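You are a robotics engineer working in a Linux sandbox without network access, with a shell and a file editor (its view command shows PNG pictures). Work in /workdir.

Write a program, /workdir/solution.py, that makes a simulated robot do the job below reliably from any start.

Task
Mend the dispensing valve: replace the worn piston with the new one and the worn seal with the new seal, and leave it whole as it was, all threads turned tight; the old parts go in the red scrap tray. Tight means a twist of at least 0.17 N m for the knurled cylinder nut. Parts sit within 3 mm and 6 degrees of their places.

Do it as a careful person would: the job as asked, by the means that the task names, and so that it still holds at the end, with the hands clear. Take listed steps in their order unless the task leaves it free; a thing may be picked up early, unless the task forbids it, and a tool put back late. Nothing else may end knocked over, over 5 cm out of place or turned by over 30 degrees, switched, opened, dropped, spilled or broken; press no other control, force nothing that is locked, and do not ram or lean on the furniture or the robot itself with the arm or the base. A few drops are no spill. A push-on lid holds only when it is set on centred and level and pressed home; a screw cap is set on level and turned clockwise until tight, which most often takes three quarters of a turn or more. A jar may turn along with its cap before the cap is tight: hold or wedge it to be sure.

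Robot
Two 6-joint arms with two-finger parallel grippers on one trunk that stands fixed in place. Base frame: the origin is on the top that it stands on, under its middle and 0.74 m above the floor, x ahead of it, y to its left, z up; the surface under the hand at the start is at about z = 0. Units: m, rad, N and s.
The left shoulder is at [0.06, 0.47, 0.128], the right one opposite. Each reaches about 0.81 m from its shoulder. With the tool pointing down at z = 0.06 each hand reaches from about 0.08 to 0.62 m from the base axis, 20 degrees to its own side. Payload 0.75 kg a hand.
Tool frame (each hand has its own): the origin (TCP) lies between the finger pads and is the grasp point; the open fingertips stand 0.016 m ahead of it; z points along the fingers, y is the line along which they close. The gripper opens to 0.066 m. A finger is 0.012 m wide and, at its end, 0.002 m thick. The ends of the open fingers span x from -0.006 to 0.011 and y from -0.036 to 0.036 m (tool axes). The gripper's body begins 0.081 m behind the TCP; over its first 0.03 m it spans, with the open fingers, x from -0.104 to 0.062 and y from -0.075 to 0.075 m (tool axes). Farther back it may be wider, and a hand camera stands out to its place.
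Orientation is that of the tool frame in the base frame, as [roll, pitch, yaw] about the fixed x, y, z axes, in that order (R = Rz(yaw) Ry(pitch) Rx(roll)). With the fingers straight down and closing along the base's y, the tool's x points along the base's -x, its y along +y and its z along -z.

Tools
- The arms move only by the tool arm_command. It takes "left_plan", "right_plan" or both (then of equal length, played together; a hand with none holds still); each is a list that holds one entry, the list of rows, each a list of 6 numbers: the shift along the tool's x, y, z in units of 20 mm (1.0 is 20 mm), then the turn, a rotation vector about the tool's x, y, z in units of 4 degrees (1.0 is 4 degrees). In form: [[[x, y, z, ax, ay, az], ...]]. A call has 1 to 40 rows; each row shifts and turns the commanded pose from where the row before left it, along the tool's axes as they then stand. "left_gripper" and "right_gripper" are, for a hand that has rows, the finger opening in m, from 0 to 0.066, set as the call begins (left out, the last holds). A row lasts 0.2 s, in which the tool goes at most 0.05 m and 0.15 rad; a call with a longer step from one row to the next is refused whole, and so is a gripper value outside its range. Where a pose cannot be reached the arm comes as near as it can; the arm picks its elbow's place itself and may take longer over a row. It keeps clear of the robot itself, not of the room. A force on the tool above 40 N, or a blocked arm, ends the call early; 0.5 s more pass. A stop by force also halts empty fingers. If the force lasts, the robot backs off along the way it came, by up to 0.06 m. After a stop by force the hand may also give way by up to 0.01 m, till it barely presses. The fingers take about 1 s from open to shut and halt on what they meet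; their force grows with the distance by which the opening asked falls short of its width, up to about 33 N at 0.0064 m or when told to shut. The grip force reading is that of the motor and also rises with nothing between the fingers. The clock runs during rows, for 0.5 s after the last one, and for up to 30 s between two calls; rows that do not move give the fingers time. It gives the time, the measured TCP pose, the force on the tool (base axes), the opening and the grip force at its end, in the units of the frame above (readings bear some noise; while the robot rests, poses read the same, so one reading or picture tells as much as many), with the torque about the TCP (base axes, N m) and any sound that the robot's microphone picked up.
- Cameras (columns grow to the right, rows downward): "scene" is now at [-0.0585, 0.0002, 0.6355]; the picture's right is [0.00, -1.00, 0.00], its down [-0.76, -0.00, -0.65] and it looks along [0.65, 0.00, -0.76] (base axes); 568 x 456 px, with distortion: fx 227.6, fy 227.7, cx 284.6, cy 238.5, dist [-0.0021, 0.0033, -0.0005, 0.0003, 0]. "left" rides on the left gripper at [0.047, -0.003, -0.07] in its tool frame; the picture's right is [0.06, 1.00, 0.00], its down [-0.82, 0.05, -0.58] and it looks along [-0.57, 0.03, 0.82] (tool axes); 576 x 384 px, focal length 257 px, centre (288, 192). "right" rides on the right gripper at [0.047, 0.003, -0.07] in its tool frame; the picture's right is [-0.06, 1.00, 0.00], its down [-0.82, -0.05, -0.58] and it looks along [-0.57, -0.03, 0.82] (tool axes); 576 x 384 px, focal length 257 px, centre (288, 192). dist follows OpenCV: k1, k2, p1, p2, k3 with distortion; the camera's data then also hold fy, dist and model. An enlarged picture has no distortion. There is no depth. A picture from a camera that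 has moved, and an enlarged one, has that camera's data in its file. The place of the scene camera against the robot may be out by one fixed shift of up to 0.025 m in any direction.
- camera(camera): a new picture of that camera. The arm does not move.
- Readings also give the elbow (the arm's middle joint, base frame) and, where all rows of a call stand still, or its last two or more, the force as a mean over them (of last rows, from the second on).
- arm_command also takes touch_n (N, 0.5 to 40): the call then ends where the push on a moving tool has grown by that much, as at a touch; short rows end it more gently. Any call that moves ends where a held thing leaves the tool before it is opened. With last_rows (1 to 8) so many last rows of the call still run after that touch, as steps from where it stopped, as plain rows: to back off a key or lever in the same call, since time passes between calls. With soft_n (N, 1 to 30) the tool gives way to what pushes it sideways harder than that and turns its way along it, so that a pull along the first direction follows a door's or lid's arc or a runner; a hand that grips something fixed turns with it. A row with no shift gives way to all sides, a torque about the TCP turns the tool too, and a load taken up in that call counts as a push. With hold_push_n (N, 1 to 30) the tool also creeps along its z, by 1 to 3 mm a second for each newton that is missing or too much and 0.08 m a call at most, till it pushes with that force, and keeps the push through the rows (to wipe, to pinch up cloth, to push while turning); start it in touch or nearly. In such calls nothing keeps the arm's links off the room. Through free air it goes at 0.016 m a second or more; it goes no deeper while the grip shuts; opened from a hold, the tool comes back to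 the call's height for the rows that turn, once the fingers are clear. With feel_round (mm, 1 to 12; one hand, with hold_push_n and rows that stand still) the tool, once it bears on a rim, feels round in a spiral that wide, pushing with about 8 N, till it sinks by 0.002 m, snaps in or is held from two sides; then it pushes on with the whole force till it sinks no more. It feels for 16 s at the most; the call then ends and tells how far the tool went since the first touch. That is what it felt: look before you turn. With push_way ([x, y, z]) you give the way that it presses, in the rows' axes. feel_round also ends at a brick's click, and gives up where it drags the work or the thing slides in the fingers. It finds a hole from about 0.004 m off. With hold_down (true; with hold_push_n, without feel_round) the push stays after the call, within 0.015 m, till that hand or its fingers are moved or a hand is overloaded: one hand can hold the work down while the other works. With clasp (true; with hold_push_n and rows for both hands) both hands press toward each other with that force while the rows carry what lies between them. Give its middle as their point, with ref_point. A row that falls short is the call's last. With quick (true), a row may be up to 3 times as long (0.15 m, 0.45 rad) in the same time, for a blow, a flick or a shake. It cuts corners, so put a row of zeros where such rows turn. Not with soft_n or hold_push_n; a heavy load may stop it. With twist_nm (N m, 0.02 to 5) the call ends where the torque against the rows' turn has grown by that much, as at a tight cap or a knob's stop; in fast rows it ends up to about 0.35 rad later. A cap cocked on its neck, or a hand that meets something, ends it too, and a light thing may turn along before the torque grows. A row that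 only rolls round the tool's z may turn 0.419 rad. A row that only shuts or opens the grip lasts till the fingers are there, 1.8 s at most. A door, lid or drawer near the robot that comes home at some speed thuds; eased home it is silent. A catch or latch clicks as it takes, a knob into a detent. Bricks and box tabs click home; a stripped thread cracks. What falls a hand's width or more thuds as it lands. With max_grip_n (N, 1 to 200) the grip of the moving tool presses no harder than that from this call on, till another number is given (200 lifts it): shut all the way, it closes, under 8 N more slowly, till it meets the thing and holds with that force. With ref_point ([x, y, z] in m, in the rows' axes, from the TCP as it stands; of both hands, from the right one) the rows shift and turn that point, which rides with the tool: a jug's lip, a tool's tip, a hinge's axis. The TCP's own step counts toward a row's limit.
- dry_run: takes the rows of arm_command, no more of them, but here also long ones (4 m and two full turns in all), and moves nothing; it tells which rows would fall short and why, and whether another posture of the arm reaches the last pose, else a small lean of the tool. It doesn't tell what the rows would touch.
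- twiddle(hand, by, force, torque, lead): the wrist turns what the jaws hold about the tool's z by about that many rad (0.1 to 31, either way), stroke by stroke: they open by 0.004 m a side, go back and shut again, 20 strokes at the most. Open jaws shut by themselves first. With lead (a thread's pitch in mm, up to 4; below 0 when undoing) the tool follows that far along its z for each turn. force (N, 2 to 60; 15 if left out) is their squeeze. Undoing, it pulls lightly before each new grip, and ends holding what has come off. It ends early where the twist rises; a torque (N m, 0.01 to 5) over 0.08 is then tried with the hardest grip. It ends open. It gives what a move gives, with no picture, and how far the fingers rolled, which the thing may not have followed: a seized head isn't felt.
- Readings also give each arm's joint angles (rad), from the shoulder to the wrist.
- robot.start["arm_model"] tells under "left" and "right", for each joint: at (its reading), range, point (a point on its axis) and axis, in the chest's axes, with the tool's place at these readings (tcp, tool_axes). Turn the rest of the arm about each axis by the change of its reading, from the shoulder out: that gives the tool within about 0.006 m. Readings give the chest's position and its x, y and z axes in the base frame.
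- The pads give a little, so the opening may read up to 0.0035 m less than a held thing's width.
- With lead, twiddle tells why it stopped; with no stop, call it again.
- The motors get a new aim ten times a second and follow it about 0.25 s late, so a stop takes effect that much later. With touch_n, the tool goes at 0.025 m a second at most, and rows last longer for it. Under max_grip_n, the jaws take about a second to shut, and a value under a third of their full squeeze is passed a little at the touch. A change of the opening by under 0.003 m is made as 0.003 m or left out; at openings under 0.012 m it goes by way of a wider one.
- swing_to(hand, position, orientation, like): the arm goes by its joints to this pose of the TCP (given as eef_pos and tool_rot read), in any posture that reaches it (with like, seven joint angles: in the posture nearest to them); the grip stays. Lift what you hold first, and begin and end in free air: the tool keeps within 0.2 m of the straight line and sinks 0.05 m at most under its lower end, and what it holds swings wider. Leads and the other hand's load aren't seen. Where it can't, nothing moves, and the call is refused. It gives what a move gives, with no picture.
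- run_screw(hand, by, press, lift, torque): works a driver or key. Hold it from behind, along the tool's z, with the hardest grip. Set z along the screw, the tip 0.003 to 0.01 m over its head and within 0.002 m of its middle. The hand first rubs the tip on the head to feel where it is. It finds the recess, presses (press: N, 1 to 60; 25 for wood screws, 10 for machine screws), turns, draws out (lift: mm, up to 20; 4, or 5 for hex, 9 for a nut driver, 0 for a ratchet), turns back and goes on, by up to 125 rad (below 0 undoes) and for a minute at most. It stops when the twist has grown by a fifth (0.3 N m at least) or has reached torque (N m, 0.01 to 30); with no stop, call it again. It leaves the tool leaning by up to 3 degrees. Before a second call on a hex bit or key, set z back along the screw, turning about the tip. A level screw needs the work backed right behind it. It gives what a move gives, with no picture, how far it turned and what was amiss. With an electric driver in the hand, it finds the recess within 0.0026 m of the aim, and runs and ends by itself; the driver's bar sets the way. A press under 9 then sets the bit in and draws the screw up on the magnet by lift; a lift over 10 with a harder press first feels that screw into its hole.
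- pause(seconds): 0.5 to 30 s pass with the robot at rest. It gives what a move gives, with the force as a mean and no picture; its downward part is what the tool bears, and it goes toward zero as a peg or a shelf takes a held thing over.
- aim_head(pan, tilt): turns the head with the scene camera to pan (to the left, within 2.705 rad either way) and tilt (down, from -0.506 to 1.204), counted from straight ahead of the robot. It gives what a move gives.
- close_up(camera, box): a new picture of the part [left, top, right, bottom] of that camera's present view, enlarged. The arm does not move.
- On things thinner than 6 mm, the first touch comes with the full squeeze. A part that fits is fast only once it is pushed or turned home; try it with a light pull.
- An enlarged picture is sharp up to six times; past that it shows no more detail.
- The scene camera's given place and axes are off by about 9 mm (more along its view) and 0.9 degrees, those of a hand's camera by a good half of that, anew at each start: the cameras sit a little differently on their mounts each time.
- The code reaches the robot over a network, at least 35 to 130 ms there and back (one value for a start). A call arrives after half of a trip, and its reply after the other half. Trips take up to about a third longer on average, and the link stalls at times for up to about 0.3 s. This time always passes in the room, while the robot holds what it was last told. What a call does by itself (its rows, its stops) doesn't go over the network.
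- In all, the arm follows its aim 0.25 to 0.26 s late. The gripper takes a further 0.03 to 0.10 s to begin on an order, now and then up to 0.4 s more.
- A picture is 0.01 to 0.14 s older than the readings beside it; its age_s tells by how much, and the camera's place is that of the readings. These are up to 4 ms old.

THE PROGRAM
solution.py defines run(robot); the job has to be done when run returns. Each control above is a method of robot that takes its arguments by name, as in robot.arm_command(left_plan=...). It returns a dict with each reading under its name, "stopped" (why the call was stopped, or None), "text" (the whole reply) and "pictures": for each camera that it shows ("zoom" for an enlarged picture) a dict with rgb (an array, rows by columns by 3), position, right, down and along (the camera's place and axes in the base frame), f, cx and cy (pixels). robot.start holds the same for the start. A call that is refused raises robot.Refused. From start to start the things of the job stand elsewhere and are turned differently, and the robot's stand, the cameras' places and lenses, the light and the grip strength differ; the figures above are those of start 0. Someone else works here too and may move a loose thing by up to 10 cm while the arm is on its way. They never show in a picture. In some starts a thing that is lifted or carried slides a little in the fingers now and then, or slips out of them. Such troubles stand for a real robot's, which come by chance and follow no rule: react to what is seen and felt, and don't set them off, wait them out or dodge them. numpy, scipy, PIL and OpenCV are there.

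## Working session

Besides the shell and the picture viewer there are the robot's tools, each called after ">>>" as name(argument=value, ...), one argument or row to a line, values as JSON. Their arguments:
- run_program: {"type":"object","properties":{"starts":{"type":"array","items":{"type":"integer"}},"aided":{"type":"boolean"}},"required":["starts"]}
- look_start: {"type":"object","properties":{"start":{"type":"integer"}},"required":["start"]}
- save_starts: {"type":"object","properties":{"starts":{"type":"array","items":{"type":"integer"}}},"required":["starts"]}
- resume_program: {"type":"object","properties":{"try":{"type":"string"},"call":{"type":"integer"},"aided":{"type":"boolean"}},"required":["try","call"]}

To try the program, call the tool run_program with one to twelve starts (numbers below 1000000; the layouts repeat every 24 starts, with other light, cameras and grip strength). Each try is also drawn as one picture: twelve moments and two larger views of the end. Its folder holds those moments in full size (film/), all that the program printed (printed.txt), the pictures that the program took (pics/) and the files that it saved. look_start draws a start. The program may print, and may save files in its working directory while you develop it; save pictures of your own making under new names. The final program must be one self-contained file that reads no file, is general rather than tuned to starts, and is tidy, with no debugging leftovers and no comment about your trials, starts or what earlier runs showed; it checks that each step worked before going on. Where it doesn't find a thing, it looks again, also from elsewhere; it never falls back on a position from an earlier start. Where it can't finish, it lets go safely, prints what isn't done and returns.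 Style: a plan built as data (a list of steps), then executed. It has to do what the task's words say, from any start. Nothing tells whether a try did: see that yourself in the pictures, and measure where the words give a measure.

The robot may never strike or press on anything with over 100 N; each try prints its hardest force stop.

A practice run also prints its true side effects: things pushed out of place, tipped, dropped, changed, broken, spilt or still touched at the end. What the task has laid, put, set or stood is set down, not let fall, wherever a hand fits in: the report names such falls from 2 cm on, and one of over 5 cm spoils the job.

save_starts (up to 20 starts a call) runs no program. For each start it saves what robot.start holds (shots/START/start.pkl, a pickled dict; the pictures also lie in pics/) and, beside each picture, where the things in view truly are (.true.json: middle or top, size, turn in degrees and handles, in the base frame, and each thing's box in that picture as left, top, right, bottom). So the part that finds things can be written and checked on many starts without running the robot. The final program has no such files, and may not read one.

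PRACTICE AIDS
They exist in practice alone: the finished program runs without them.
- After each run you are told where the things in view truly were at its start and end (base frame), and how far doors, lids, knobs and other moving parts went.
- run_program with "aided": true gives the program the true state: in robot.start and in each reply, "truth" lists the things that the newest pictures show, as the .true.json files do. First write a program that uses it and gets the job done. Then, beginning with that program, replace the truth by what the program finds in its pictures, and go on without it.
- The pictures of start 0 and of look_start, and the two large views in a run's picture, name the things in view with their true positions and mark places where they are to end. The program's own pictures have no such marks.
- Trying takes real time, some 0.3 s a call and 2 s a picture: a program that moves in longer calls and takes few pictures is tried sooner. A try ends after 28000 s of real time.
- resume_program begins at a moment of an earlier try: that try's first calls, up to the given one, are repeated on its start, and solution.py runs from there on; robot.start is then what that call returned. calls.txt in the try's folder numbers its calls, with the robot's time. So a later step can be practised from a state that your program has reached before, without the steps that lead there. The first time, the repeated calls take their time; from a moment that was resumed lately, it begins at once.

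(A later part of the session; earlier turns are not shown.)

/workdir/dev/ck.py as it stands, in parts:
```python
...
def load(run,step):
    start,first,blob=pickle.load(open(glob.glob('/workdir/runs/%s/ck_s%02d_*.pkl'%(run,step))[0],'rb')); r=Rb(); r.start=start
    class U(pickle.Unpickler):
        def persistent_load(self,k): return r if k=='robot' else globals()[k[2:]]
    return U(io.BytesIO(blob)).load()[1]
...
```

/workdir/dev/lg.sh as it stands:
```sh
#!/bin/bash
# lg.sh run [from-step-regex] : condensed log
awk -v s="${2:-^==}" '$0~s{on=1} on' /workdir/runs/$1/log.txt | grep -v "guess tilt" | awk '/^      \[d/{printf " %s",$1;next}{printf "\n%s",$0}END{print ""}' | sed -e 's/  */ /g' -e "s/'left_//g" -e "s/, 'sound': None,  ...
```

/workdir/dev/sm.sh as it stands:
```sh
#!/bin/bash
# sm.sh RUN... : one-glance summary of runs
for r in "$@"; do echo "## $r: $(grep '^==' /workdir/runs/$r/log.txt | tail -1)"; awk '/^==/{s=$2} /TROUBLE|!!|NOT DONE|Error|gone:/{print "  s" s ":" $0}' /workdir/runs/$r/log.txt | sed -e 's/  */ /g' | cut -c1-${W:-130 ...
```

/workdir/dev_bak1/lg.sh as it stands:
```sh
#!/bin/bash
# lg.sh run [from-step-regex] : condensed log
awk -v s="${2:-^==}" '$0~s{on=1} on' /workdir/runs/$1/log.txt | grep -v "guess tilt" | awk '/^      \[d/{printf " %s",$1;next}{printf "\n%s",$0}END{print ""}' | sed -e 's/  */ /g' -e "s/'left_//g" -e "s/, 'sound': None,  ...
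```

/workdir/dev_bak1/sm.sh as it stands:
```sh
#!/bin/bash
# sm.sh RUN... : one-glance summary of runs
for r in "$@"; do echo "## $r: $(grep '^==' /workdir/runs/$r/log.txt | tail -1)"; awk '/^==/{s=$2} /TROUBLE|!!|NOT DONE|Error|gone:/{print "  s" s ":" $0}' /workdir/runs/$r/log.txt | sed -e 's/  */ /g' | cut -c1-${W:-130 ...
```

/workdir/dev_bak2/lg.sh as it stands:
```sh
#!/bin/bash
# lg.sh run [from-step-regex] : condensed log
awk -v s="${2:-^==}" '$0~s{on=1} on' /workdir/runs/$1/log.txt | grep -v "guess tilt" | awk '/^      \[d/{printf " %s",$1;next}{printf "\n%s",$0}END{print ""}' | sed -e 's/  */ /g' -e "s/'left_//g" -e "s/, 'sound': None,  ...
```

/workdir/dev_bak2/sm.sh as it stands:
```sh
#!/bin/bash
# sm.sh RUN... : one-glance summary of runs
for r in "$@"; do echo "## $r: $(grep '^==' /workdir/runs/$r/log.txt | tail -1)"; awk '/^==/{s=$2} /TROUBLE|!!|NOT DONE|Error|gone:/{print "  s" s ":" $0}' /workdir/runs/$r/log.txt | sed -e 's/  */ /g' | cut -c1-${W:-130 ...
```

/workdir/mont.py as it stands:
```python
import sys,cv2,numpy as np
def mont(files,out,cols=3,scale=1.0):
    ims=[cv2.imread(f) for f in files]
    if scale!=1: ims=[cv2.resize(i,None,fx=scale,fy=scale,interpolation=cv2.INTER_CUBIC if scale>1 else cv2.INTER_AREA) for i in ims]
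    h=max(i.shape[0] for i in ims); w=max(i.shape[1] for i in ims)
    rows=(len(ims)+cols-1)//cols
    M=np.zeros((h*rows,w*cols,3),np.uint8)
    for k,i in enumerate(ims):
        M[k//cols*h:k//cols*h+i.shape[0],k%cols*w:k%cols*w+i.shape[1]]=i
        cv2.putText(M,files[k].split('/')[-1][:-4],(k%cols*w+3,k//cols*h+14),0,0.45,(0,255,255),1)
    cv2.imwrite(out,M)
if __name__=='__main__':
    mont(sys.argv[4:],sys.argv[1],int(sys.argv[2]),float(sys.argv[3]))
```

>>> run_program(
  starts=[120,121,122,123,124,125],
)

```text
start 120: the program ran to its end; ended at 1549 s after 850 calls; force stops 1, the hardest at 43 N; side effects: none; picture: runs/038_start120/film.png
truly, at the start (base frame, m): new seal middle [0.4, 0.055, 0.011], turned -91.0 degrees; new piston middle [0.194, -0.207, 0.024], turned -102.0 degrees; blue air cylinder middle [0.3, 0.05, 0.098], turned -90.0 degrees; knurled cylinder nut middle [0.3, 0.079, 0.131], turned -90.0 degrees; knurled cylinder nut middle [0.3, 0.021, 0.131], turned -90.0 degrees; scrap top [0.3, 0.315, 0.004], turned -90.0 degrees; red scrap tray middle [0.3, 0.315, 0.014], turned -90.0 degrees; black valve coil middle [0.251, -0.385, 0.016], turned -90.0 degrees; blue valve coil middle [0.343, -0.385, 0.016], turned -90.0 degrees; manifold bar middle [0.272, -0.6, 0.035], turned -90.0 degrees; knurled coil nut middle [0.435, -0.466, 0.007], turned -90.0 degrees; blue valve coil middle [0.251, -0.323, 0.016], turned -90.0 degrees; black valve coil middle [0.343, -0.323, 0.016], turned -90.0 degrees; knurled coil nut middle [0.435, -0.408, 0.007], turned -90.0 degrees; knurled coil nut middle [0.435, -0.35, 0.007], turned -90.0 degrees; valve leaflet middle [0.616, 0.097, 0.133], turned -90.0 degrees
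truly, at the end (base frame, m): blue air cylinder middle [0.3, 0.05, 0.098], turned -90.0 degrees; knurled cylinder nut middle [0.3, 0.079, 0.131], turned -7.0 degrees; knurled cylinder nut middle [0.3, 0.021, 0.131], turned 10.0 degrees; worn piston middle [0.299, 0.325, 0.017], turned -134.0 degrees; worn seal middle [0.26, 0.314, 0.015], turned 0.0 degrees; scrap top [0.3, 0.315, 0.004], turned -90.0 degrees; black valve coil middle [0.251, -0.385, 0.016], turned -90.0 degrees; blue valve coil middle [0.343, -0.385, 0.016], turned -90.0 degrees; manifold bar middle [0.272, -0.6, 0.035], turned -90.0 degrees; blue valve coil middle [0.251, -0.323, 0.016], turned -90.0 degrees; knurled coil nut middle [0.435, -0.466, 0.007], turned -90.0 degrees; black valve coil middle [0.343, -0.323, 0.016], turned -90.0 degrees; red scrap tray middle [0.3, 0.315, 0.014], turned -90.0 degrees; knurled coil nut middle [0.435, -0.408, 0.007], turned -90.0 degrees; knurled coil nut middle [0.435, -0.35, 0.007], turned -90.0 degrees; valve island leaflet middle [0.609, -0.6, 0.133], turned -90.0 degrees
Trouble: induced.
Trouble: induced.
Trouble: the left arm was stopped: stopped in row 13 (left hand): the held thing left the tool; the commanded pose is now the measured one.
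Trouble: induced.
Trouble: the spring is not where it was.
Trouble: the left arm was stopped: stopped in row 7 (left hand): the force on the tool passed its limit at 43 N (the readings are from after the stop); the commanded pose is now the measured one.
Trouble: the spring cannot be got at.
Trouble: induced.
Trouble: induced.

start 121: the program ran to its end; ended at 499 s after 357 calls; force stops 0; side effects: none; picture: runs/038_start121/film.png
truly, at the start (base frame, m): new seal middle [0.459, 0.02, 0.011], turned -155.0 degrees; new piston middle [0.177, -0.088, 0.029], turned 90.0 degrees; blue air cylinder middle [0.3, 0.05, 0.098], turned -90.0 degrees; knurled cylinder nut middle [0.3, 0.079, 0.131], turned -90.0 degrees; knurled cylinder nut middle [0.3, 0.021, 0.131], turned -90.0 degrees; scrap top [0.3, 0.315, 0.004], turned -90.0 degrees; red scrap tray middle [0.3, 0.315, 0.014], turned -90.0 degrees; black valve coil middle [0.251, -0.385, 0.016], turned -90.0 degrees; blue valve coil middle [0.343, -0.385, 0.016], turned -90.0 degrees; manifold bar middle [0.272, -0.6, 0.035], turned -90.0 degrees; knurled coil nut middle [0.435, -0.466, 0.007], turned -90.0 degrees; blue valve coil middle [0.251, -0.323, 0.016], turned -90.0 degrees; black valve coil middle [0.343, -0.323, 0.016], turned -90.0 degrees; knurled coil nut middle [0.435, -0.408, 0.007], turned -90.0 degrees; knurled coil nut middle [0.435, -0.35, 0.007], turned -90.0 degrees; valve leaflet middle [0.606, 0.123, 0.133], turned -91.0 degrees
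truly, at the end (base frame, m): new seal middle [0.459, 0.02, 0.011], turned -155.0 degrees; new piston middle [0.177, -0.088, 0.029], turned 90.0 degrees; yellow return spring middle [0.3, 0.052, 0.109], turned -83.0 degrees; blue air cylinder middle [0.301, 0.01, 0.121], turned -88.0 degrees; knurled cylinder nut middle [0.201, 0.15, 0.007], turned -5.0 degrees; knurled cylinder nut middle [0.381, 0.17, 0.007], turned -1.0 degrees; worn piston middle [0.3, 0.05, 0.079], turned -90.0 degrees; scrap top [0.3, 0.315, 0.004], turned -90.0 degrees; black valve coil middle [0.251, -0.385, 0.016], turned -90.0 degrees; blue valve coil middle [0.343, -0.385, 0.016], turned -90.0 degrees; manifold bar middle [0.272, -0.6, 0.035], turned -90.0 degrees; blue valve coil middle [0.251, -0.323, 0.016], turned -90.0 degrees; knurled coil nut middle [0.435, -0.466, 0.007], turned -90.0 degrees; black valve coil middle [0.343, -0.323, 0.016], turned -90.0 degrees; knurled coil nut middle [0.435, -0.408, 0.007], turned -90.0 degrees; red scrap tray middle [0.3, 0.315, 0.014], turned -90.0 degrees
Trouble: induced.
Trouble: the cylinder is not where it was.
Trouble: the cylinder is nowhere to be seen.
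Trouble: the cylinder is nowhere to be seen.
Trouble: the cylinder is nowhere to be seen.
Trouble: the cylinder is nowhere to be seen.
NOT DONE take off the cylinder

start 122: the program ran to its end; ended at 939 s after 611 calls; force stops 0; side effects: none; picture: runs/038_start122/film.png
truly, at the start (base frame, m): new seal middle [0.162, -0.014, 0.011], turned 50.0 degrees; new piston middle [0.038, 0.143, 0.025], turned -120.0 degrees; blue air cylinder middle [0.25, 0.15, 0.098], turned -90.0 degrees; knurled cylinder nut middle [0.25, 0.179, 0.131], turned -90.0 degrees; knurled cylinder nut middle [0.25, 0.121, 0.131], turned -90.0 degrees; scrap top [0.25, 0.415, 0.004], turned -90.0 degrees; manifold bar middle [0.222, -0.5, 0.035], turned -90.0 degrees; red scrap tray middle [0.25, 0.415, 0.014], turned -90.0 degrees; knurled coil nut middle [0.385, -0.366, 0.007], turned -90.0 degrees; valve island leaflet middle [0.559, -0.5, 0.133], turned -90.0 degrees; blue valve coil middle [0.293, -0.285, 0.016], turned -90.0 degrees; knurled coil nut middle [0.385, -0.308, 0.007], turned -90.0 degrees; black valve coil middle [0.201, -0.285, 0.016], turned -90.0 degrees; valve leaflet middle [0.563, 0.234, 0.133], turned -89.0 degrees; knurled coil nut middle [0.385, -0.25, 0.007], turned -90.0 degrees; black valve coil middle [0.293, -0.223, 0.016], turned -90.0 degrees
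truly, at the end (base frame, m): new piston middle [0.25, 0.151, 0.079], turned 52.0 degrees; blue air cylinder middle [0.251, 0.11, 0.12], turned -109.0 degrees; knurled cylinder nut middle [0.362, 0.268, 0.007], turned 6.0 degrees; knurled cylinder nut middle [0.269, 0.288, 0.007], turned 87.0 degrees; worn piston middle [0.247, 0.404, 0.017], turned 47.0 degrees; worn seal middle [0.288, 0.417, 0.015], turned 0.0 degrees; scrap top [0.251, 0.415, 0.004], turned -90.0 degrees; manifold bar middle [0.222, -0.5, 0.035], turned -90.0 degrees; red scrap tray middle [0.251, 0.415, 0.014], turned -90.0 degrees; knurled coil nut middle [0.385, -0.366, 0.007], turned -90.0 degrees; valve island leaflet middle [0.559, -0.5, 0.133], turned -90.0 degrees; blue valve coil middle [0.293, -0.285, 0.016], turned -90.0 degrees; knurled coil nut middle [0.385, -0.308, 0.007], turned -90.0 degrees; black valve coil middle [0.201, -0.285, 0.016], turned -90.0 degrees; knurled coil nut middle [0.385, -0.25, 0.007], turned -90.0 degrees; black valve coil middle [0.293, -0.223, 0.016], turned -90.0 degrees
Trouble: induced.
Trouble: induced.
Trouble: induced.
Trouble: induced.
Trouble: induced.
Trouble: the cylinder is nowhere to be seen.
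Trouble: the cylinder is nowhere to be seen.
Trouble: the cylinder is nowhere to be seen.
Trouble: the cylinder is nowhere to be seen.
NOT DONE fit the cylinder

start 123: the program ran to its end; ended at 770 s after 407 calls; force stops 0; side effects: none; picture: runs/038_start123/film.png
truly, at the start (base frame, m): new seal middle [0.329, -0.226, 0.011], turned -100.0 degrees; new piston middle [0.372, 0.138, 0.029], turned -130.0 degrees; blue air cylinder middle [0.3, 0.05, 0.098], turned -90.0 degrees; knurled cylinder nut middle [0.3, 0.079, 0.131], turned -90.0 degrees; knurled cylinder nut middle [0.3, 0.021, 0.131], turned -90.0 degrees; scrap top [0.3, 0.315, 0.004], turned -90.0 degrees; piston holder middle [0.4, -0.085, 0.019], turned -90.0 degrees; red scrap tray middle [0.3, 0.315, 0.014], turned -90.0 degrees; valve leaflet middle [0.576, -0.014, 0.133], turned -93.0 degrees; blue valve coil middle [0.251, -0.323, 0.016], turned -90.0 degrees; black valve coil middle [0.343, -0.323, 0.016], turned -90.0 degrees; black valve coil middle [0.251, -0.385, 0.016], turned -90.0 degrees; blue valve coil middle [0.343, -0.385, 0.016], turned -90.0 degrees; knurled coil nut middle [0.435, -0.35, 0.007], turned -90.0 degrees
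truly, at the end (base frame, m): new seal middle [0.3, 0.05, 0.073], turned 156.0 degrees; new piston middle [0.3, 0.05, 0.079], turned -67.0 degrees; yellow return spring middle [0.302, 0.281, 0.01], turned -85.0 degrees; blue air cylinder middle [0.37, 0.258, 0.026], turned 163.0 degrees; knurled cylinder nut middle [0.2, 0.149, 0.007], turned 12.0 degrees; knurled cylinder nut middle [0.119, 0.147, 0.007], turned 14.0 degrees; worn piston middle [0.28, 0.332, 0.017], turned 46.0 degrees; worn seal middle [0.335, 0.362, 0.015], turned 14.0 degrees; scrap top [0.298, 0.351, 0.004], turned -71.0 degrees; black valve coil middle [0.251, -0.385, 0.016], turned -90.0 degrees; blue valve coil middle [0.343, -0.385, 0.016], turned -90.0 degrees; red scrap tray middle [0.298, 0.351, 0.014], turned -71.0 degrees; manifold bar middle [0.272, -0.6, 0.035], turned -90.0 degrees; blue valve coil middle [0.251, -0.323, 0.016], turned -90.0 degrees; knurled coil nut middle [0.435, -0.466, 0.007], turned -90.0 degrees; black valve coil middle [0.343, -0.323, 0.016], turned -90.0 degrees
Trouble: induced.
Trouble: induced.
Trouble: induced.
Trouble: induced.
Trouble: induced.
Trouble: the spring cannot be got at.
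Trouble: the spring cannot be got at.
Trouble: the spring cannot be got at.
Trouble: the spring cannot be got at.
Trouble: the spring cannot be got at.
NOT DONE fit the spring

start 124: the program ran to its end; ended at 924 s after 491 calls; force stops 0; side effects: mf nut0 tipped; mf nut0 was pushed out of place; picture: runs/038_start124/film.png
truly, at the start (base frame, m): new seal middle [0.26, -0.095, 0.011], turned -114.0 degrees; new piston middle [0.229, -0.01, 0.029], turned 167.0 degrees; blue air cylinder middle [0.3, 0.05, 0.098], turned -90.0 degrees; knurled cylinder nut middle [0.3, 0.079, 0.131], turned -90.0 degrees; knurled cylinder nut middle [0.3, 0.021, 0.131], turned -90.0 degrees; scrap top [0.3, 0.315, 0.004], turned -90.0 degrees; red scrap tray middle [0.3, 0.315, 0.014], turned -90.0 degrees; black valve coil middle [0.251, -0.385, 0.016], turned -90.0 degrees; blue valve coil middle [0.343, -0.385, 0.016], turned -90.0 degrees; manifold bar middle [0.272, -0.6, 0.035], turned -90.0 degrees; knurled coil nut middle [0.435, -0.466, 0.007], turned -90.0 degrees; blue valve coil middle [0.251, -0.323, 0.016], turned -90.0 degrees; black valve coil middle [0.343, -0.323, 0.016], turned -90.0 degrees; knurled coil nut middle [0.435, -0.408, 0.007], turned -90.0 degrees; knurled coil nut middle [0.435, -0.35, 0.007], turned -90.0 degrees; valve leaflet middle [0.599, 0.104, 0.133], turned -93.0 degrees
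truly, at the end (base frame, m): 
Trouble: induced.
Trouble: induced.
Trouble: induced.
Trouble: the spring is not where it was.
Trouble: induced.
Trouble: the tray is not where it was.
Trouble: the right arm cannot reach there.
Trouble: the fingers have missed the spring.
Trouble: the fingers have missed the spring.
Trouble: induced.
Trouble: the spring is not where it was.
Trouble: the spring is not where it was.
NOT DONE fit the spring

start 125: the program ran to its end; ended at 403 s after 249 calls; force stops 2, the hardest at 68 N; side effects: dv cylinder is still touched; picture: runs/038_start125/film.png
truly, at the start (base frame, m): new seal middle [0.195, 0.091, 0.011], turned 108.0 degrees; new piston middle [0.481, -0.107, 0.029], turned -14.0 degrees; blue air cylinder middle [0.3, 0.05, 0.098], turned -90.0 degrees; knurled cylinder nut middle [0.3, 0.079, 0.131], turned -90.0 degrees; knurled cylinder nut middle [0.3, 0.021, 0.131], turned -90.0 degrees; scrap top [0.3, 0.315, 0.004], turned -90.0 degrees; red scrap tray middle [0.3, 0.315, 0.014], turned -90.0 degrees; black valve coil middle [0.251, -0.385, 0.016], turned -90.0 degrees; blue valve coil middle [0.343, -0.385, 0.016], turned -90.0 degrees; manifold bar middle [0.272, -0.6, 0.035], turned -90.0 degrees; knurled coil nut middle [0.435, -0.466, 0.007], turned -90.0 degrees; blue valve coil middle [0.251, -0.323, 0.016], turned -90.0 degrees; black valve coil middle [0.343, -0.323, 0.016], turned -90.0 degrees; knurled coil nut middle [0.435, -0.408, 0.007], turned -90.0 degrees; knurled coil nut middle [0.435, -0.35, 0.007], turned -90.0 degrees; valve leaflet middle [0.55, 0.152, 0.133], turned -90.0 degrees
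truly, at the end (base frame, m): new seal middle [0.195, 0.091, 0.011], turned 108.0 degrees; new piston middle [0.481, -0.107, 0.029], turned -14.0 degrees; yellow return spring middle [0.3, 0.05, 0.108], turned -90.0 degrees; blue air cylinder middle [0.118, 0.181, 0.04], turned -90.0 degrees; knurled cylinder nut middle [0.3, 0.187, 0.007], turned 86.0 degrees; knurled cylinder nut middle [0.217, 0.189, 0.007], turned 18.0 degrees; worn piston middle [0.3, 0.05, 0.079], turned -90.0 degrees; red scrap tray middle [0.3, 0.315, 0.014], turned -90.0 degrees; black valve coil middle [0.251, -0.385, 0.016], turned -90.0 degrees; blue valve coil middle [0.343, -0.385, 0.016], turned -90.0 degrees; manifold bar middle [0.272, -0.6, 0.035], turned -90.0 degrees; knurled coil nut middle [0.435, -0.466, 0.007], turned -90.0 degrees; blue valve coil middle [0.251, -0.323, 0.016], turned -90.0 degrees; black valve coil middle [0.343, -0.323, 0.016], turned -90.0 degrees; knurled coil nut middle [0.435, -0.408, 0.007], turned -90.0 degrees; knurled coil nut middle [0.435, -0.35, 0.007], turned -90.0 degrees
Trouble: the left arm was stopped: stopped in row 9 (left hand): the force on the tool passed its limit at 68 N (the readings are from after the stop); the commanded pose is now the measured one.
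Trouble: the left arm was stopped: stopped in row 9 (left hand): the force on the tool passed its limit at 59 N (the readings are from after the stop); the commanded pose is now the measured one.
Trouble: induced.
Trouble: the cylinder is not held as it should be.
Trouble: the cylinder is not held as it should be.
Trouble: the cylinder is not held as it should be.
Trouble: the cylinder is not held as it should be.
Trouble: the cylinder is not held as it should be.
NOT DONE take off the cylinder
Trouble: the cylinder is not held as it should be.
Trouble: the cylinder is not held as it should be.
Trouble: the cylinder is not held as it should be.
Trouble: the cylinder is not held as it should be.
Trouble: the cylinder is not held as it should be.
Trouble: the cylinder is not held as it should be.
```

```bash
cd /workdir/dev; N=12 W=110 ./sm.sh 038_start12{0,1,2,3,4,5} | grep -v "TROUBLE induced\|out of step"; grep -n -B8 -A6 "passed its limit at 68" ../runs/038_start125/log.txt | cut -c1-200 | sed 's/  */ /g'
```

```text
## 038_start120: == 16 take the hands clear call 849 t 1544
 s6: !! INDUCED DROP cylinder [-122.89 23.25 123.77] tilt 2
 s7: !! INDUCED DROP spring [-138.6 57.62 82.08] tilt 1
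 s8: !! clock: 395.2 | left_eef_pos: [0.2971, 0.0501, 0.169] | left_tool_rot: [3.134, 0.56, 1.826] | left_ft_f
 s8: TROUBLE the left arm was stopped: stopped in row 13 (left hand): the held thing left the tool; the comman
 s10: !! INDUCED DROP new seal [77.42 -2.98 97.35] tilt 3
 s12: TROUBLE the spring is not where it was | call 418
 s12: !! clock: 825.5 | left_eef_pos: [0.2142, 0.071, 0.0169] | left_tool_rot: [3.105, -0.215, -0.061] | left_
 s12: TROUBLE the left arm was stopped: stopped in row 7 (left hand): the force on the tool passed its limit a
## 038_start121: == 6 take off the cylinder call 157 t 285
 s6: !! INDUCED DROP cylinder [ -1.69 2.3 192.02] tilt 3
 s6: TROUBLE the cylinder is not where it was | call 181
 s6: TROUBLE the cylinder is nowhere to be seen | call 226
 s6: TROUBLE the cylinder is nowhere to be seen | call 270
 s6: TROUBLE the cylinder is nowhere to be seen | call 313
 s6: TROUBLE the cylinder is nowhere to be seen | call 356
 s6:NOT DONE
## 038_start122: == 13 fit the cylinder call 400 t 706
 s4: !! INDUCED DROP left nut [ 12.47 60.06 169.02] tilt 7
 s10: !! INDUCED DROP new seal [ -64.52 -142.35 84.24] tilt 2
 s11: !! INDUCED DROP new piston [-155.31 -20.18 60.2 ] tilt 122
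 s12: !! INDUCED DROP spring [118.54 -40.77 72.13] tilt 0
 s13: !! INDUCED DROP cylinder [ -1.09 5.49 197.2 ] tilt 4
 s13: TROUBLE the cylinder is nowhere to be seen | call 467
 s13: TROUBLE the cylinder is nowhere to be seen | call 514
## 038_start123: == 12 fit the spring call 358 t 697
 s6: !! INDUCED DROP cylinder [ -5.37 88.03 168.57] tilt 11
 s6: gone: tray
 s6: gone: new piston
 s7: !! INDUCED DROP spring [-82.81 153.19 79.31] tilt 4
 s10: !! INDUCED DROP new seal [ -67.09 -123.19 63.1 ] tilt 2
 s11: !! INDUCED DROP new piston [-15.64 -41.43 174.57] tilt 142
 s12: !! INDUCED DROP spring [-32.33 73.41 123.98] tilt 4
## 038_start124: == 12 fit the spring call 426 t 756
 s4: !! INDUCED DROP left nut [-61.39 61.81 146.19] tilt 8
 s6: !! INDUCED DROP cylinder [ 6.9 116.63 160.43] tilt 12
 s7: !! INDUCED DROP spring [ -0.61 2.86 177.62] tilt 2
 s7: TROUBLE the spring is not where it was | call 240
 s8: !! INDUCED DROP worn piston [ 31.22 148.85 148.74] tilt 37
 s8: TROUBLE the tray is not where it was | call 290
## 038_start125: == 6 take off the cylinder call 200 t 346
 s4: !! clock: 68.8 | left_eef_pos: [0.2734, 0.0708, 0.1398] | left_tool_rot: [3.102, -0.017, 2.313] | left_ft
 s4: TROUBLE the left arm was stopped: stopped in row 9 (left hand): the force on the tool passed its limit at
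 s5: !! clock: 211.1 | left_eef_pos: [0.281, 0.0223, 0.1388] | left_tool_rot: [3.075, -0.042, 2.138] | left_ft
 s5: TROUBLE the left arm was stopped: stopped in row 9 (left hand): the force on the tool passed its limit at
 s6: !! INDUCED DROP cylinder [ -0.49 0.59 175. ] tilt 1
 s6: TROUBLE the cylinder is not held as it should be | call 219
 s6: TROUBLE the cylinder is not held as it should be | call 222
 s6: TROUBLE the cylinder is not held as it should be | call 225
 s6: TROUBLE the cylinder is not held as it should be | call 228
 s6: TROUBLE the cylinder is not held as it should be | call 231
 s6:NOT DONE
77- [d019]
78- move t 56 miss [-1.46 0.14 -0.64 1.67 0.97 -0.04] w 0.0346 F [0.6, 0.2, 0.9]
79- look share 0.86 n 386 [-0.35 -0.2 -0.15 0.46 1.57 -1.14]
80- [d020]
81- move t 58 miss [ 1.56 -0.37 3.6 -3.33 -1.63 -0.3 ] w 0.0346 F [0.2, 0.9, -0.5]
82- move t 60 miss [-0.29 -1.39 -2.54 3.65 3.32 -1.66] w 0.0346 F [1.7, -2.8, 2.2]
83- move t 62 miss [-0.61 -1.46 -1.05 -0.83 1.87 -1.14] w 0.0346 F [2.6, -4.3, -1.8]
84- !! clock: 68.8 | left_eef_pos: [0.2734, 0.0708, 0.1398] | left_tool_rot: [3.102, -0.017, 2.313] | left_ft_force: [-0.3, -0.2, 0.3] | left_ft_torque: [0.15, 0.15, 0.05] | left_width: 0.0362 | lef
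85: TROUBLE the left arm was stopped: stopped in row 9 (left hand): the force on the tool passed its limit at 68 N (the readings are from after the stop); the commanded pose is now the measured one |
86- move t 74 miss [ 0.86 0.78 -5.89 15.67 3.1 2.26] w 0.0461 F [-2.7, 3.9, -1.9]
87- [d021]
88- tray amiss 0 of 19386
89- travel t 78 miss [-0.62 -0.95 0.37 0.16 0.39 -1.02] q [ 1.06 0.36 1.22 -0.08 1.55 -0.03]
90- look share 0.85 n 360 [ 0.34 0.14 -0.07 1.04 0.76 1.12]
91- [d022]
```

```bash
cd /workdir/runs/038_start125 && cat > /workdir/dev/calls.py <<'E'
import pickle,numpy as np,sys
np.set_printoptions(precision=3,suppress=True,linewidth=200)
c=pickle.load(open('/workdir/runs/%s/calls.pkl'%sys.argv[1],'rb'))
for i in range(int(sys.argv[2]),int(sys.argv[3])+1):
    n,kw,r,_=c[i]
    if n in('arm_command','swing_to'):
        s='right' if 'right_plan' in kw or kw.get('hand')=='right' else 'left'
        rows=np.array(kw[s+'_plan'][0]) if s+'_plan' in kw else None
        print(i,s[0],'swing' if rows is None else (len(rows),kw.get(s+'_gripper')),np.array(r[s+'_eef_pos']),np.array(r[s+'_tool_rot']),r[s+'_width'],r[s+'_gripper_force'],r[s+'_ft_force'],'q6 %.2f'%r[s+'_joint angles'][6],(r['stopped'] or '')[:20])
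    else: print(i,n)
E
grep -n "68.8 s\|211.1 s" calls.txt; python3 /workdir/dev/calls.py 038_start125 40 52; grep -n -B12 -A3 "passed its limit at 59" log.txt | grep -v '^[0-9]*- *\[d' | cut -c1-120 | sed 's/  */ /g'
```

```text
52:52 68.8 s arm_command
129:129 211.1 s arm_command
40 l (4, 0.0346) [0.309 0.079 0.215] [3.08  0.232 1.29 ] 0.0346 0.1 [-2.5, 4.2, -4.8] q6 -0.92 
41 l (12, None) [0.3   0.074 0.189] [3.065 0.012 2.053] 0.0346 0.1 [-2.8, 6.0, -3.4] q6 -0.03 
42 camera
43 close_up
44 l (10, None) [0.3   0.074 0.139] [3.061 0.007 2.039] 0.0346 0.0 [0.6, 0.2, 0.9] q6 -0.03 
45 camera
46 l (6, None) [0.303 0.073 0.144] [3.06  0.014 2.04 ] 0.0346 0.1 [0.2, 0.9, -0.5] q6 -0.03 
47 l (7, None) [0.301 0.072 0.137] [3.061 0.005 2.039] 0.0346 0.1 [1.7, -2.8, 2.2] q6 -0.03 
48 l (6, None) [0.301 0.072 0.139] [3.061 0.009 2.039] 0.0346 0.0 [2.6, -4.3, -1.8] q6 -0.03 
49 l (4, 0.0) [0.302 0.073 0.139] [3.061 0.01  2.04 ] 0.0205 26.3 [0.7, 0.8, 0.2] q6 -0.03 
50 l (9, None) [0.303 0.067 0.139] [-3.056 -0.014 -1.389] 0.0182 26.1 [6.8, -8.9, -3.4] q6 2.83 
51 l (4, 0.030600000000000002) [0.301 0.067 0.139] [-3.058 -0.008 -1.391] 0.0301 0.1 [-1.3, 2.9, -1.9] q6 2.83 
52 l (16, None) [0.273 0.071 0.14 ] [ 3.102 -0.017  2.313] 0.0362 0.0 [-0.3, -0.2, 0.3] q6 0.27 stopped in row 9 (le
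135- travel t 195 miss [-1.73 -0.87 -3.82 9.93 2.82 -6.12] q [ 1.12 0.58 0.87 -0.08 1.68 -0.23]
136- look share 0.80 n 165 [ 0.18 0.44 0.75 0.61 -1.18 2.99]
138- measure right nut share 0.94 n 318 [-0.11 0.02 0.4 13.93 3.32 0.03]
140- move t 198 miss [ 3.2 -0.33 -2.06 -0.42 -2.64 4.72] w 0.0346 F [5.1, -7.9, -1.0]
141- look share 0.79 n 192 [ 0.1 -0.59 -0.56 6.37 2.84 0.66]
143- move t 200 miss [-0.58 0.23 2.09 -2.91 -0.27 -0.28] w 0.0346 F [-3.2, 6.4, -5.1]
144- move t 202 miss [ 0.25 -0.65 1.97 -4.06 -2.69 0.24] w 0.0346 F [-1.0, 2.2, -0.2]
145- move t 204 miss [-0.24 -1.19 1.54 -6.44 0.13 -0.08] w 0.0346 F [0.5, -3.1, 1.8]
146- !! clock: 211.1 | left_eef_pos: [0.281, 0.0223, 0.1388] | left_tool_rot: [3.075, -0.042, 2.138] | left_ft_force: 
147: TROUBLE the left arm was stopped: stopped in row 9 (left hand): the force on the tool passed its limit at 59 N (th
148- move t 216 miss [-1.34 0.07 -7.05 14.95 9.14 -0.91] w 0.0419 F [-2.2, 4.1, -1.5]
150- tray amiss 0 of 19386
```

```bash
cd /workdir/runs && python3 - <<'E'
import pickle,numpy as np,glob
for f in sorted(glob.glob('03[678]_*/calls.pkl')):
    c=pickle.load(open(f,'rb')); prev=None; out=[]; g=[]
    for i,(n,kw,r,_) in enumerate(c[:215]):
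        if n=='arm_command' and 'left_plan' in kw:
            if prev is not None and r['left_joint angles'][6]-prev['left_joint angles'][6]>1.5 and 0.019<prev['left_width']<0.022 and len(kw['left_plan'][0])<18 and abs(r['left_eef_pos'][2]-prev['left_eef_pos'][2])<0.01:
                d=np.linalg.norm(np.array(r['left_eef_pos'][:2])-prev['left_eef_pos'][:2])*1000
                first=prev['left_joint angles'][6]>-2
                out.append(('|' if first else '')+'%.1f'%d+('(w%.1f)'%(r['left_width']*1000) if r['left_width']<0.0199 else '')); g.append(prev['left_gripper_force'])
            prev=r
    print(f[9:-10],'g%.0f'%np.median(g),' '.join(out))
E
grep -A14 "passed its limit at 68" 038_start125/log.txt | grep "measure" | cut -c1-100;  grep -A40 "passed its limit at 68" 038_start125/log.txt | grep "measure" | cut -c1-100| head -4
```

```text
110 g33 |0.2 0.4 0.5 0.2 0.3 0.2 0.2 0.2 |1.1 0.0 0.1 0.1 0.2 0.4 0.3 0.2
111 g25 |0.3 0.4 0.1 0.1 0.9 0.1 0.1 0.3 |1.9 0.6 0.5 0.4 0.7 0.7 0.1 0.1
90 g33 |0.4 0.3 0.2 0.1 0.5 0.2 0.5 0.5 |0.0 0.1 0.1 0.4 0.5 0.4 0.1 0.1
91 g28 |1.3 0.3 0.7 0.2 0.1 0.5 0.3 0.3 |1.2 0.7 0.5 0.2 0.1 0.3 0.6 1.2
93 g33 |1.6 0.5 0.9 0.6 0.4 0.6 0.6 0.4 |0.1 0.5 0.5 0.6 0.5 0.2 0.6 0.5
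94 g33 |1.0 0.3 0.6 0.4 0.3 0.2 0.4 0.4 |0.4 0.2 0.4 0.4 1.3 0.6 0.5 1.0
101 g31 |0.6 0.4 0.7 0.4 0.2 0.3 0.1 0.7 |0.8 0.2 0.0 0.2 0.4 0.9 0.3 0.3
102 g28 |0.1 0.4 0.4 0.2 0.3 0.1 0.8 0.5 |1.3 0.2 0.7 0.3 0.2 0.5 |3.6 0.6
104 g29 |0.7 0.4 0.2 0.4 0.2 0.1 0.1 0.5 |2.5 0.1 0.1 0.2 0.3 0.1 0.1 0.6
105 g33 |0.1 0.3 0.7 0.4 0.7 0.6 0.1 0.8 |0.8 0.1 0.2 0.5 0.2 0.5 0.5 1.0
107 g32 |0.1 0.2 0.7 0.4 0.4 0.5 0.4 0.3 |0.5 0.2 0.2 0.1 0.4 0.4 0.5 0.2 |16.3(w0.0) |0.2
116 g33 |1.4 0.1 0.2 0.5 0.8 1.1 0.1 0.6 |1.9 0.3 0.1 0.2 0.2 0.1 0.2 0.3
119 g27 |1.1 0.5 0.8 0.5 0.3 0.1 0.4 0.3 |0.7 0.3 0.1 0.2 0.3 0.4 0.1 0.4
96 g22 |5.8 0.9 0.3 0.1 0.4 0.3 0.4 0.5 |0.1 0.6 0.1 0.4 0.4 1.0 0.5 0.3
98 g33 |0.1 0.2 0.9 0.2 1.0 0.4 0.5 0.4 |0.2 0.1 0.6 0.2 0.2 0.3 0.3 0.4
99 g33 |0.4 0.3 0.3 0.5 0.1 0.2 0.1 0.4 |1.0 0.2 0.2 0.3 0.4 0.2 0.2 0.2
120 g26 |1.0 0.4 0.3 0.2 0.5 0.3 0.5 0.5 |0.9 0.4 0.4 0.5 0.2 0.6 0.5 0.4
121 g24 |3.8 0.4 0.6 0.4 0.3 0.2 0.2 0.9 |1.4 1.0 0.5 0.6 0.3 0.5 0.2 0.5
122 g26 |0.9 0.3 0.1 0.1 0.0 0.2 0.1 0.2 |0.9 0.5 0.4 0.2 0.3 0.3 0.6 0.2
123 g32 |0.9 0.3 0.3 0.2 0.2 0.2 0.3 0.6 |1.7 0.6 0.6 0.5 0.4 0.2 0.3 0.3
124 g33 |0.4 0.3 0.5 0.4 0.2 0.3 0.9 0.1 |0.6 0.3 0.1 0.1 0.9 0.4 0.3 1.1
125 g26 |6.0(w18.2) |0.7 0.1 0.2 0.8 0.8 0.7 0.3 0.2 |4.5(w19.5) |3.3 0.4 1.2 0.9 0.8 1.1 0.2 0.7
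  TROUBLE the left arm was stopped: stopped in row 9 (left hand): the force on the tool passed its l
   measure left nut share 0.90 n 317 [-0.09 -0.08 -0.33 14.36  7.5   0.04]
   measure left nut share 0.92 n 317 [-0.05  0.05 -0.11 -6.92  3.47 -0.  ]
  TROUBLE the left arm was stopped: stopped in row 9 (left hand): the force on the tool passed its l
   measure left nut share 0.90 n 317 [-0.09 -0.08 -0.33 14.36  7.5   0.04]
   measure left nut share 0.92 n 317 [-0.05  0.05 -0.11 -6.92  3.47 -0.  ]
   measure left nut share 0.90 n 314 [-0.07 -0.04  0.04 -6.04  3.92 -0.  ]
```

```bash
cd /workdir/dev && W=130 ./lg.sh 038_start124 '^== 7' | grep -v "travel\|tray amiss\|^ move\|look share\|pushed with\|trimmed" | awk '/^== 9/{skip=1} /^== 12/{skip=0} !skip' | head -70
```

```text
== 7 take off the spring call 218 t 358 [d080]
 measure spring share 0.93 n 193 [ 0.07 -0.05 -0.23 5.01 0.36 0. ] [d082]
 measure spring share 0.92 n 131 [-0.3 1.04 -0.87 14.93 5.89 -0.01] [d084]
 !! INDUCED DROP spring [ -0.61 2.86 177.62] tilt 2
 TROUBLE induced | call 233 [d085]
 measure spring share 0.45 n 207 NONE 0.23 [d087]
 seek spring [ 128.33 -387.5 10. ] sure 0.49 [d088]
 TROUBLE the spring is not where it was | call 240 [d089]
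== 8 put the worn piston in the tray call 241 t 386 [d090]
 measure worn piston share 0.78 n 379 [-0.06 -0.07 -0.01 1.18 0.6 -0. ] [d094]
 measure worn piston share 0.73 n 478 [ -0.57 -0.74 -0.59 -61.73 -16.75 -0.28] [d096]
 !! INDUCED DROP worn piston [ 31.22 148.85 148.74] tilt 37
 TROUBLE induced | call 256 [d097]
 seek worn piston [-32.61 182.82 25. ] sure 0.60 [d098]
 seek worn piston [191.39 4.15 25. ] sure 0.00 [d099]
 sight worn piston sure 0.68 [-2.12 -0.62 -0.7 ] [d102]
 measure worn piston share 0.65 n 456 [-0.33 -0.17 -0.11 -1.61 1.76 -0.11] [d103]
 measure worn piston share 0.62 n 366 [ -0.02 1.37 -1.08 -12.33 1.77 7.1 ] [d104]
 measure worn piston share 0.61 n 371 [ 0.09 -0.05 0.21 -1.29 -4.1 -0.87] [d105]
 sight worn piston sure 0.65 [-5.91 -7.74 2.63] [d106] [d107]
 sight worn piston sure 0.81 [-0.58 -1.46 0.7 ] [d108]
 measure worn piston share 0.63 n 535 [-1.11 0.86 0.91 8.5 5.51 -2.42] [d109]
 measure worn piston share 0.61 n 449 [ 0.7 -0.89 0.97 -7.82 3.34 7.71] [d110]
 TROUBLE the tray is not where it was | call 290
 measure worn piston share 0.70 n 435 [-0.05 -0.02 0.05 -1.82 -0.57 -1.33] [d111]
 measure worn piston share 0.67 n 429 [-0.02 -0.4 0.32 0.04 -0. -1.19] [d112]
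 sight worn piston sure 0.83 [1.01 0.02 1.86] [d113] [d114]
 sight worn piston sure 0.99 [-0.43 0.17 -0.39] [d117]
 !! out of step [ 3.21 1.56 -3.16 -13.56 4.17 17. ] [ 2.97 -17.09 -3.16 1.93 -6.28 -0.56]
 measure worn piston share 0.75 n 561 [-0.78 -0.45 0.34 -0.92 -0.01 -1.47] [d118]
 measure worn piston share 0.70 n 444 [-0.2 -0.45 0.41 4.3 -0.02 0.51] [d119]
 measure worn piston share 0.79 n 431 [-0.01 -0.03 -0.01 0.46 0.1 -0.22] [d120]
 sight worn piston sure 0.95 [ 0.23 0.01 -0.7 ] [d121]
== 12 fit the spring call 426 t 756 [d156]
 sight spring sure 0.51 [ 6.68 -9.95 0.82] [d157]
 TROUBLE the right arm cannot reach there | call 431 [d158]
 sight spring sure 0.61 [-0.45 -0.71 0.72] [d159]
 measure spring share 0.50 n 156 [-1.99 -0.08 0.04 -1.47 4.15 -8.79] [d160]
 TROUBLE the fingers have missed the spring | call 438
 sight spring sure 0.56 [ 2.58 -1.22 -0.03] [d162]
 measure spring share 0.45 n 156 [-0.08 0.85 -2.37 -0.16 0.63 2.99] [d163]
 TROUBLE the fingers have missed the spring | call 448
 sight spring sure 0.64 [ 1.03 -1.39 -0.26] [d165]
 measure spring share 0.46 n 160 [-1.98 0.38 1.03 -0.23 12.12 4.95] [d166]
 measure spring share 0.51 n 103 [-1.76 0.37 0.39 -0.72 36.53 23.63] [d167]
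 !! INDUCED DROP spring [ 129.49 -325.46 70.93] tilt 91
 TROUBLE induced | call 463 [d168]
 seek spring [ 164.5 -279.54 10. ] sure 0.48 [d169]
 sight spring sure 0.63 [10.64 4.5 -6.71] [d170]
 TROUBLE the spring is not where it was | call 468 [d171]
 sight spring sure 0.83 [-1.01 -0.01 2.04] [d172]
 measure spring share 0.68 n 178 [ -0.33 0.19 -4.35 -0.33 -13.24 -0.18] [d173]
 measure spring share 0.62 n 163 [ 1.57 1.08 -1.4 39.87 -52.2 0.68] [d174]
 measure spring share 0.57 n 163 [ 0.13 1.14 -2.1 -145.17 -4.05 -0.46] [d175]
 sight spring sure 0.69 [-0.39 -2.08 0.99] [d176] [d177]
 sight spring sure 0.61 [8.82 6.41 6.25] [d178]
 TROUBLE the spring is not where it was | call 490
NOT DONE
```

```bash
cd /workdir/runs/038_start124 && python3 /workdir/mont.py /workdir/pics/a.png 3 0.9 d085*.jpg d087*.jpg d088*.jpg d089*.jpg d094*.jpg d159*.jpg
```

```text
(no output)
```

View /workdir/pics/a.png

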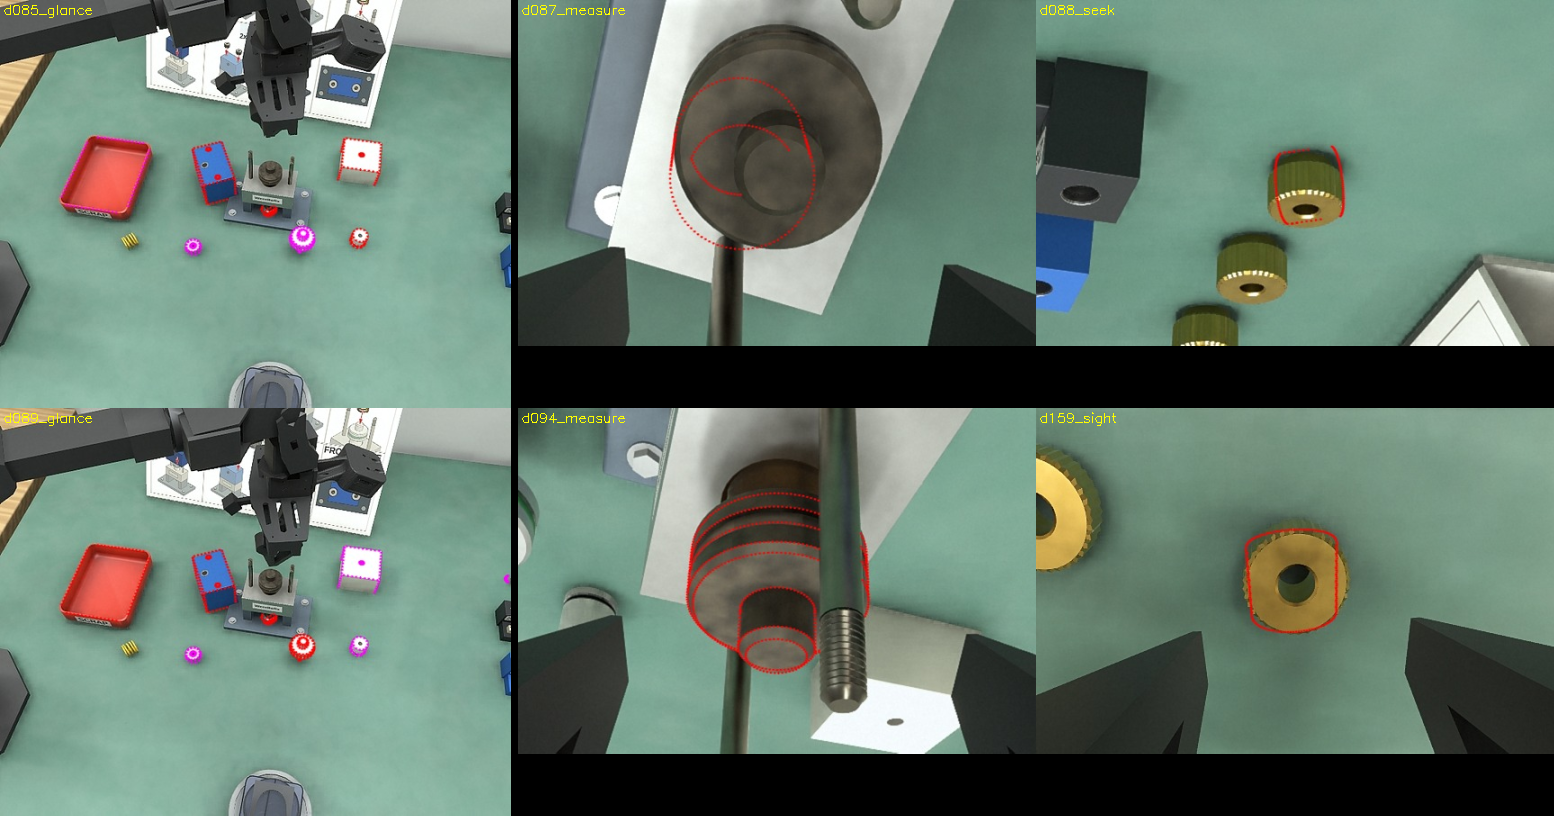

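```bash
cd /workdir/dev && W=130 ./lg.sh 038_start120 '^== 12' | awk '/^== 13/{exit} {print}' | grep -v "travel\|tray amiss\|look share\|pushed with\|trimmed" | head -32; W=130 ./lg.sh 038_start123 '^== 12' | grep -v "travel\|tray amiss\|^ move\|look share\|pushed with\|trimmed" | head -14; grep -h "seek spring\|sight spring" ../runs/038_start12[023]/log.txt | cut -c1-60 | sed 's/  */ /g' | tr '\n' ';'
```

```text
== 12 fit the spring call 414 t 784 [d147]
 sight spring sure 0.63 [13.26 8.96 -0.08] [d148]
 TROUBLE the spring is not where it was | call 418 [d149]
 sight spring sure 1.07 [-1.25 1.32 2.95] [d150]
 move t 816 miss [-0.19 1.32 -0.44 1.16 0.66 -2.7 ] w 0.0334 F [-0.5, 0.2, 1.0]
 measure spring share 0.90 n 86 [ -0.93 -0.95 -11.75 1.18 55.95 -41.28] [d151]
 !! out of step [ -1.42 13.19 3.25 0.75 -21.9 0.53] [ -1.15 -12.61 -11.6 4.22 4. -2.58]
 move t 818 miss [-0.14 1.52 6.23 5.7 -2.75 2.42] w 0.0315 F [-3.6, 8.0, 15.9]
 move t 821 miss [-0.39 0.36 6.28 -2.77 -1.89 2.13] w 0.0343 F [-3.6, 8.0, 12.1]
 move t 824 miss [-0.47 -0.16 6.25 -4.99 -5.18 1.89] w 0.0352 F [-6.4, 11.0, 22.2]
 !! clock: 825.5 | left_eef_pos: [0.2142, 0.071, 0.0169] | left_tool_rot: [3.105, -0.215, -0.061] | left_ft_force: [-2.0, 6.6, 2.8
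 TROUBLE the left arm was stopped: stopped in row 7 (left hand): the force on the tool passed its limit at 43 N (the readings are 
 move t 831 miss [ 0.16 2.13 -5.83 10.49 2.8 2.78] w 0.0437 F [0.9, -0.1, -3.7] [d152]
 seek spring [-71.97 26.42 10. ] sure 0.59 [d153]
 TROUBLE the spring cannot be got at | call 437 [d154]
 sight spring sure 1.24 [ 0.74 -0.62 3.54] [d155]
 move t 853 miss [-0.9 -0.76 -0.11 0.16 -1.86 -3.67] w 0.0338 F [-0.1, -0.3, -0.3]
 measure spring share 0.78 n 108 [-0.91 -0.32 -4.94 0.17 5.39 -9.41] [d156]
 move t 856 miss [-0.07 1.34 -0.37 3.71 -0.61 2.15] w 0.0338 F [-0.2, -0.6, 0.7]
 move t 860 miss [-0.48 0.87 -2.93 0.01 3.2 7.89] w 0.0193 F [-0.3, -0.1, -3.0]
 measure spring share 0.95 n 78 [ 0.95 0.19 1.58 0.27 25.97 -18.2 ] [d157]
 measure spring share 0.95 n 77 [ 0.46 -0.08 0.41 0. -4.27 9.96] [d158]
 move t 871 miss [ 0.46 -0.24 2.61 -5.4 2.39 -5.72] w 0.0191 F [-0.4, 0.9, 7.5]
 move t 875 miss [-0.46 1.17 -0.5 1.05 0.89 -2.7 ] w 0.0331 F [-1.6, 3.4, -4.6]
 sight spring sure 1.25 [-0.1 2.39 5.29] [d159] [d160]
 sight spring sure 1.04 [ 0.82 -1.22 -4.25] [d161]
 move t 919 miss [-0.47 0.91 -0.09 -0.35 0.58 5.85] w 0.0331 F [-2.0, -3.3, -0.4]
 measure spring share 1.00 n 77 [-0.57 1.07 3.46 -0.53 4.64 36.41] [d162]
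 move t 921 miss [-0.87 -0.6 0.99 -3.36 0.92 -1.38] w 0.0331 F [1.0, 2.7, -1.2]
 move t 925 miss [ 0.24 -0.17 -1.26 2.85 -1.7 -0.38] w 0.0196 F [-2.3, -4.9, -1.4]
 measure spring share 1.00 n 77 [ 0.8 -0.01 -0.96 -0.32 1.27 25.22] [d163]

== 12 fit the spring call 358 t 697 [d120]
 sight spring sure 1.12 [ 0.64 -0.35 -0.24] [d121]
 measure spring share 0.87 n 209 [-0.02 0.25 -0.3 19.65 -1.5 0.03] [d122]
 measure spring share 0.90 n 129 [ 0.29 0.45 3.04 -38.3 -7.06 -0.24] [d123]
 !! INDUCED DROP spring [-32.33 73.41 123.98] tilt 4
 TROUBLE induced | call 371 [d124]
 seek spring [ -0.61 229.12 10. ] sure 0.60 [d125]
 seek spring [ 8.13 218.38 10. ] sure 0.35 [d126]
 seek spring [ 7.33 217.5 10. ] sure 0.39 [d127]
 TROUBLE the spring cannot be got at | call 378 [d128]
 seek spring [ 8.13 233.05 10. ] sure 0.65 [d129]
 seek spring [ 8.13 218.31 10. ] sure 0.35 [d130]
 seek spring [ 9.17 217.5 10. ] sure 0.39 [d131]
 seek spring [-78.54 28.74 10. ] sure 0.26; seek spring [-77. 28.67 10. ] sure 0.40; seek spring [-73.04 26.91 10. ] sure 0.72; sight spring sure 0.63 [13.26 8.96 -0.08]; sight spring sure 1.07 [-1.25 1.32 2.95]; seek spring [-71.97 26.42 10. ] sure 0.59; sight spring sure 1.24 [ 0.74 -0.62 3.54]; sight spring sure 1.25 [-0.1 2.39 5.29]; sight spring sure 1.04 [ 0.82 -1.22 -4.25]; sight spring sure 1.03 [-1.33 9.03 0.42]; sight spring sure 1.28 [-1.53 0.44 -0.24]; sight spring sure 1.15 [-0.23 0.69 -0.79]; sight spring sure 1.18 [ 0.08 -0.14 1.22]; seek spring [149.88 -40.87 10. ] sure 0.88; sight spring sure 1.18 [-0.38 -1.62 0.34]; seek spring [-75.56 151.22 10. ] sure 0.81; sight spring sure 1.12 [ 0.64 -0.35 -0.24]; seek spring [ -0.61 229.12 10. ] sure 0.60; seek spring [ 8.13 218.38 10. ] sure 0.35; seek spring [ 7.33 217.5 10. ] sure 0.39; seek spring [ 8.13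 233.05 10. ] sure 0.65; seek spring [ 8.13 218.31 10. ] sure 0.35; seek spring [ 9.17 217.5 10. ] sure 0.39; seek spring [ 8.13 232.98 10. ] sure 0.63; seek spring [ 8.62 218.68 10. ] sure 0.34; seek spring [ 7.33 219.33 10. ] sure 0.36; seek spring [ 6.79 233.34 10. ] sure 0.61; seek spring [ 8.28 218.41 10. ] sure 0.40; seek spring [ 7.33 219.33 10. ] sure 0.36; seek spring [ 6.45 233.08 10. ] sure 0.63; seek spring [ 8.08 218.34 10. ] sure 0.36; seek spring [ 9.17 217.5 10. ] sure 0.37;
```

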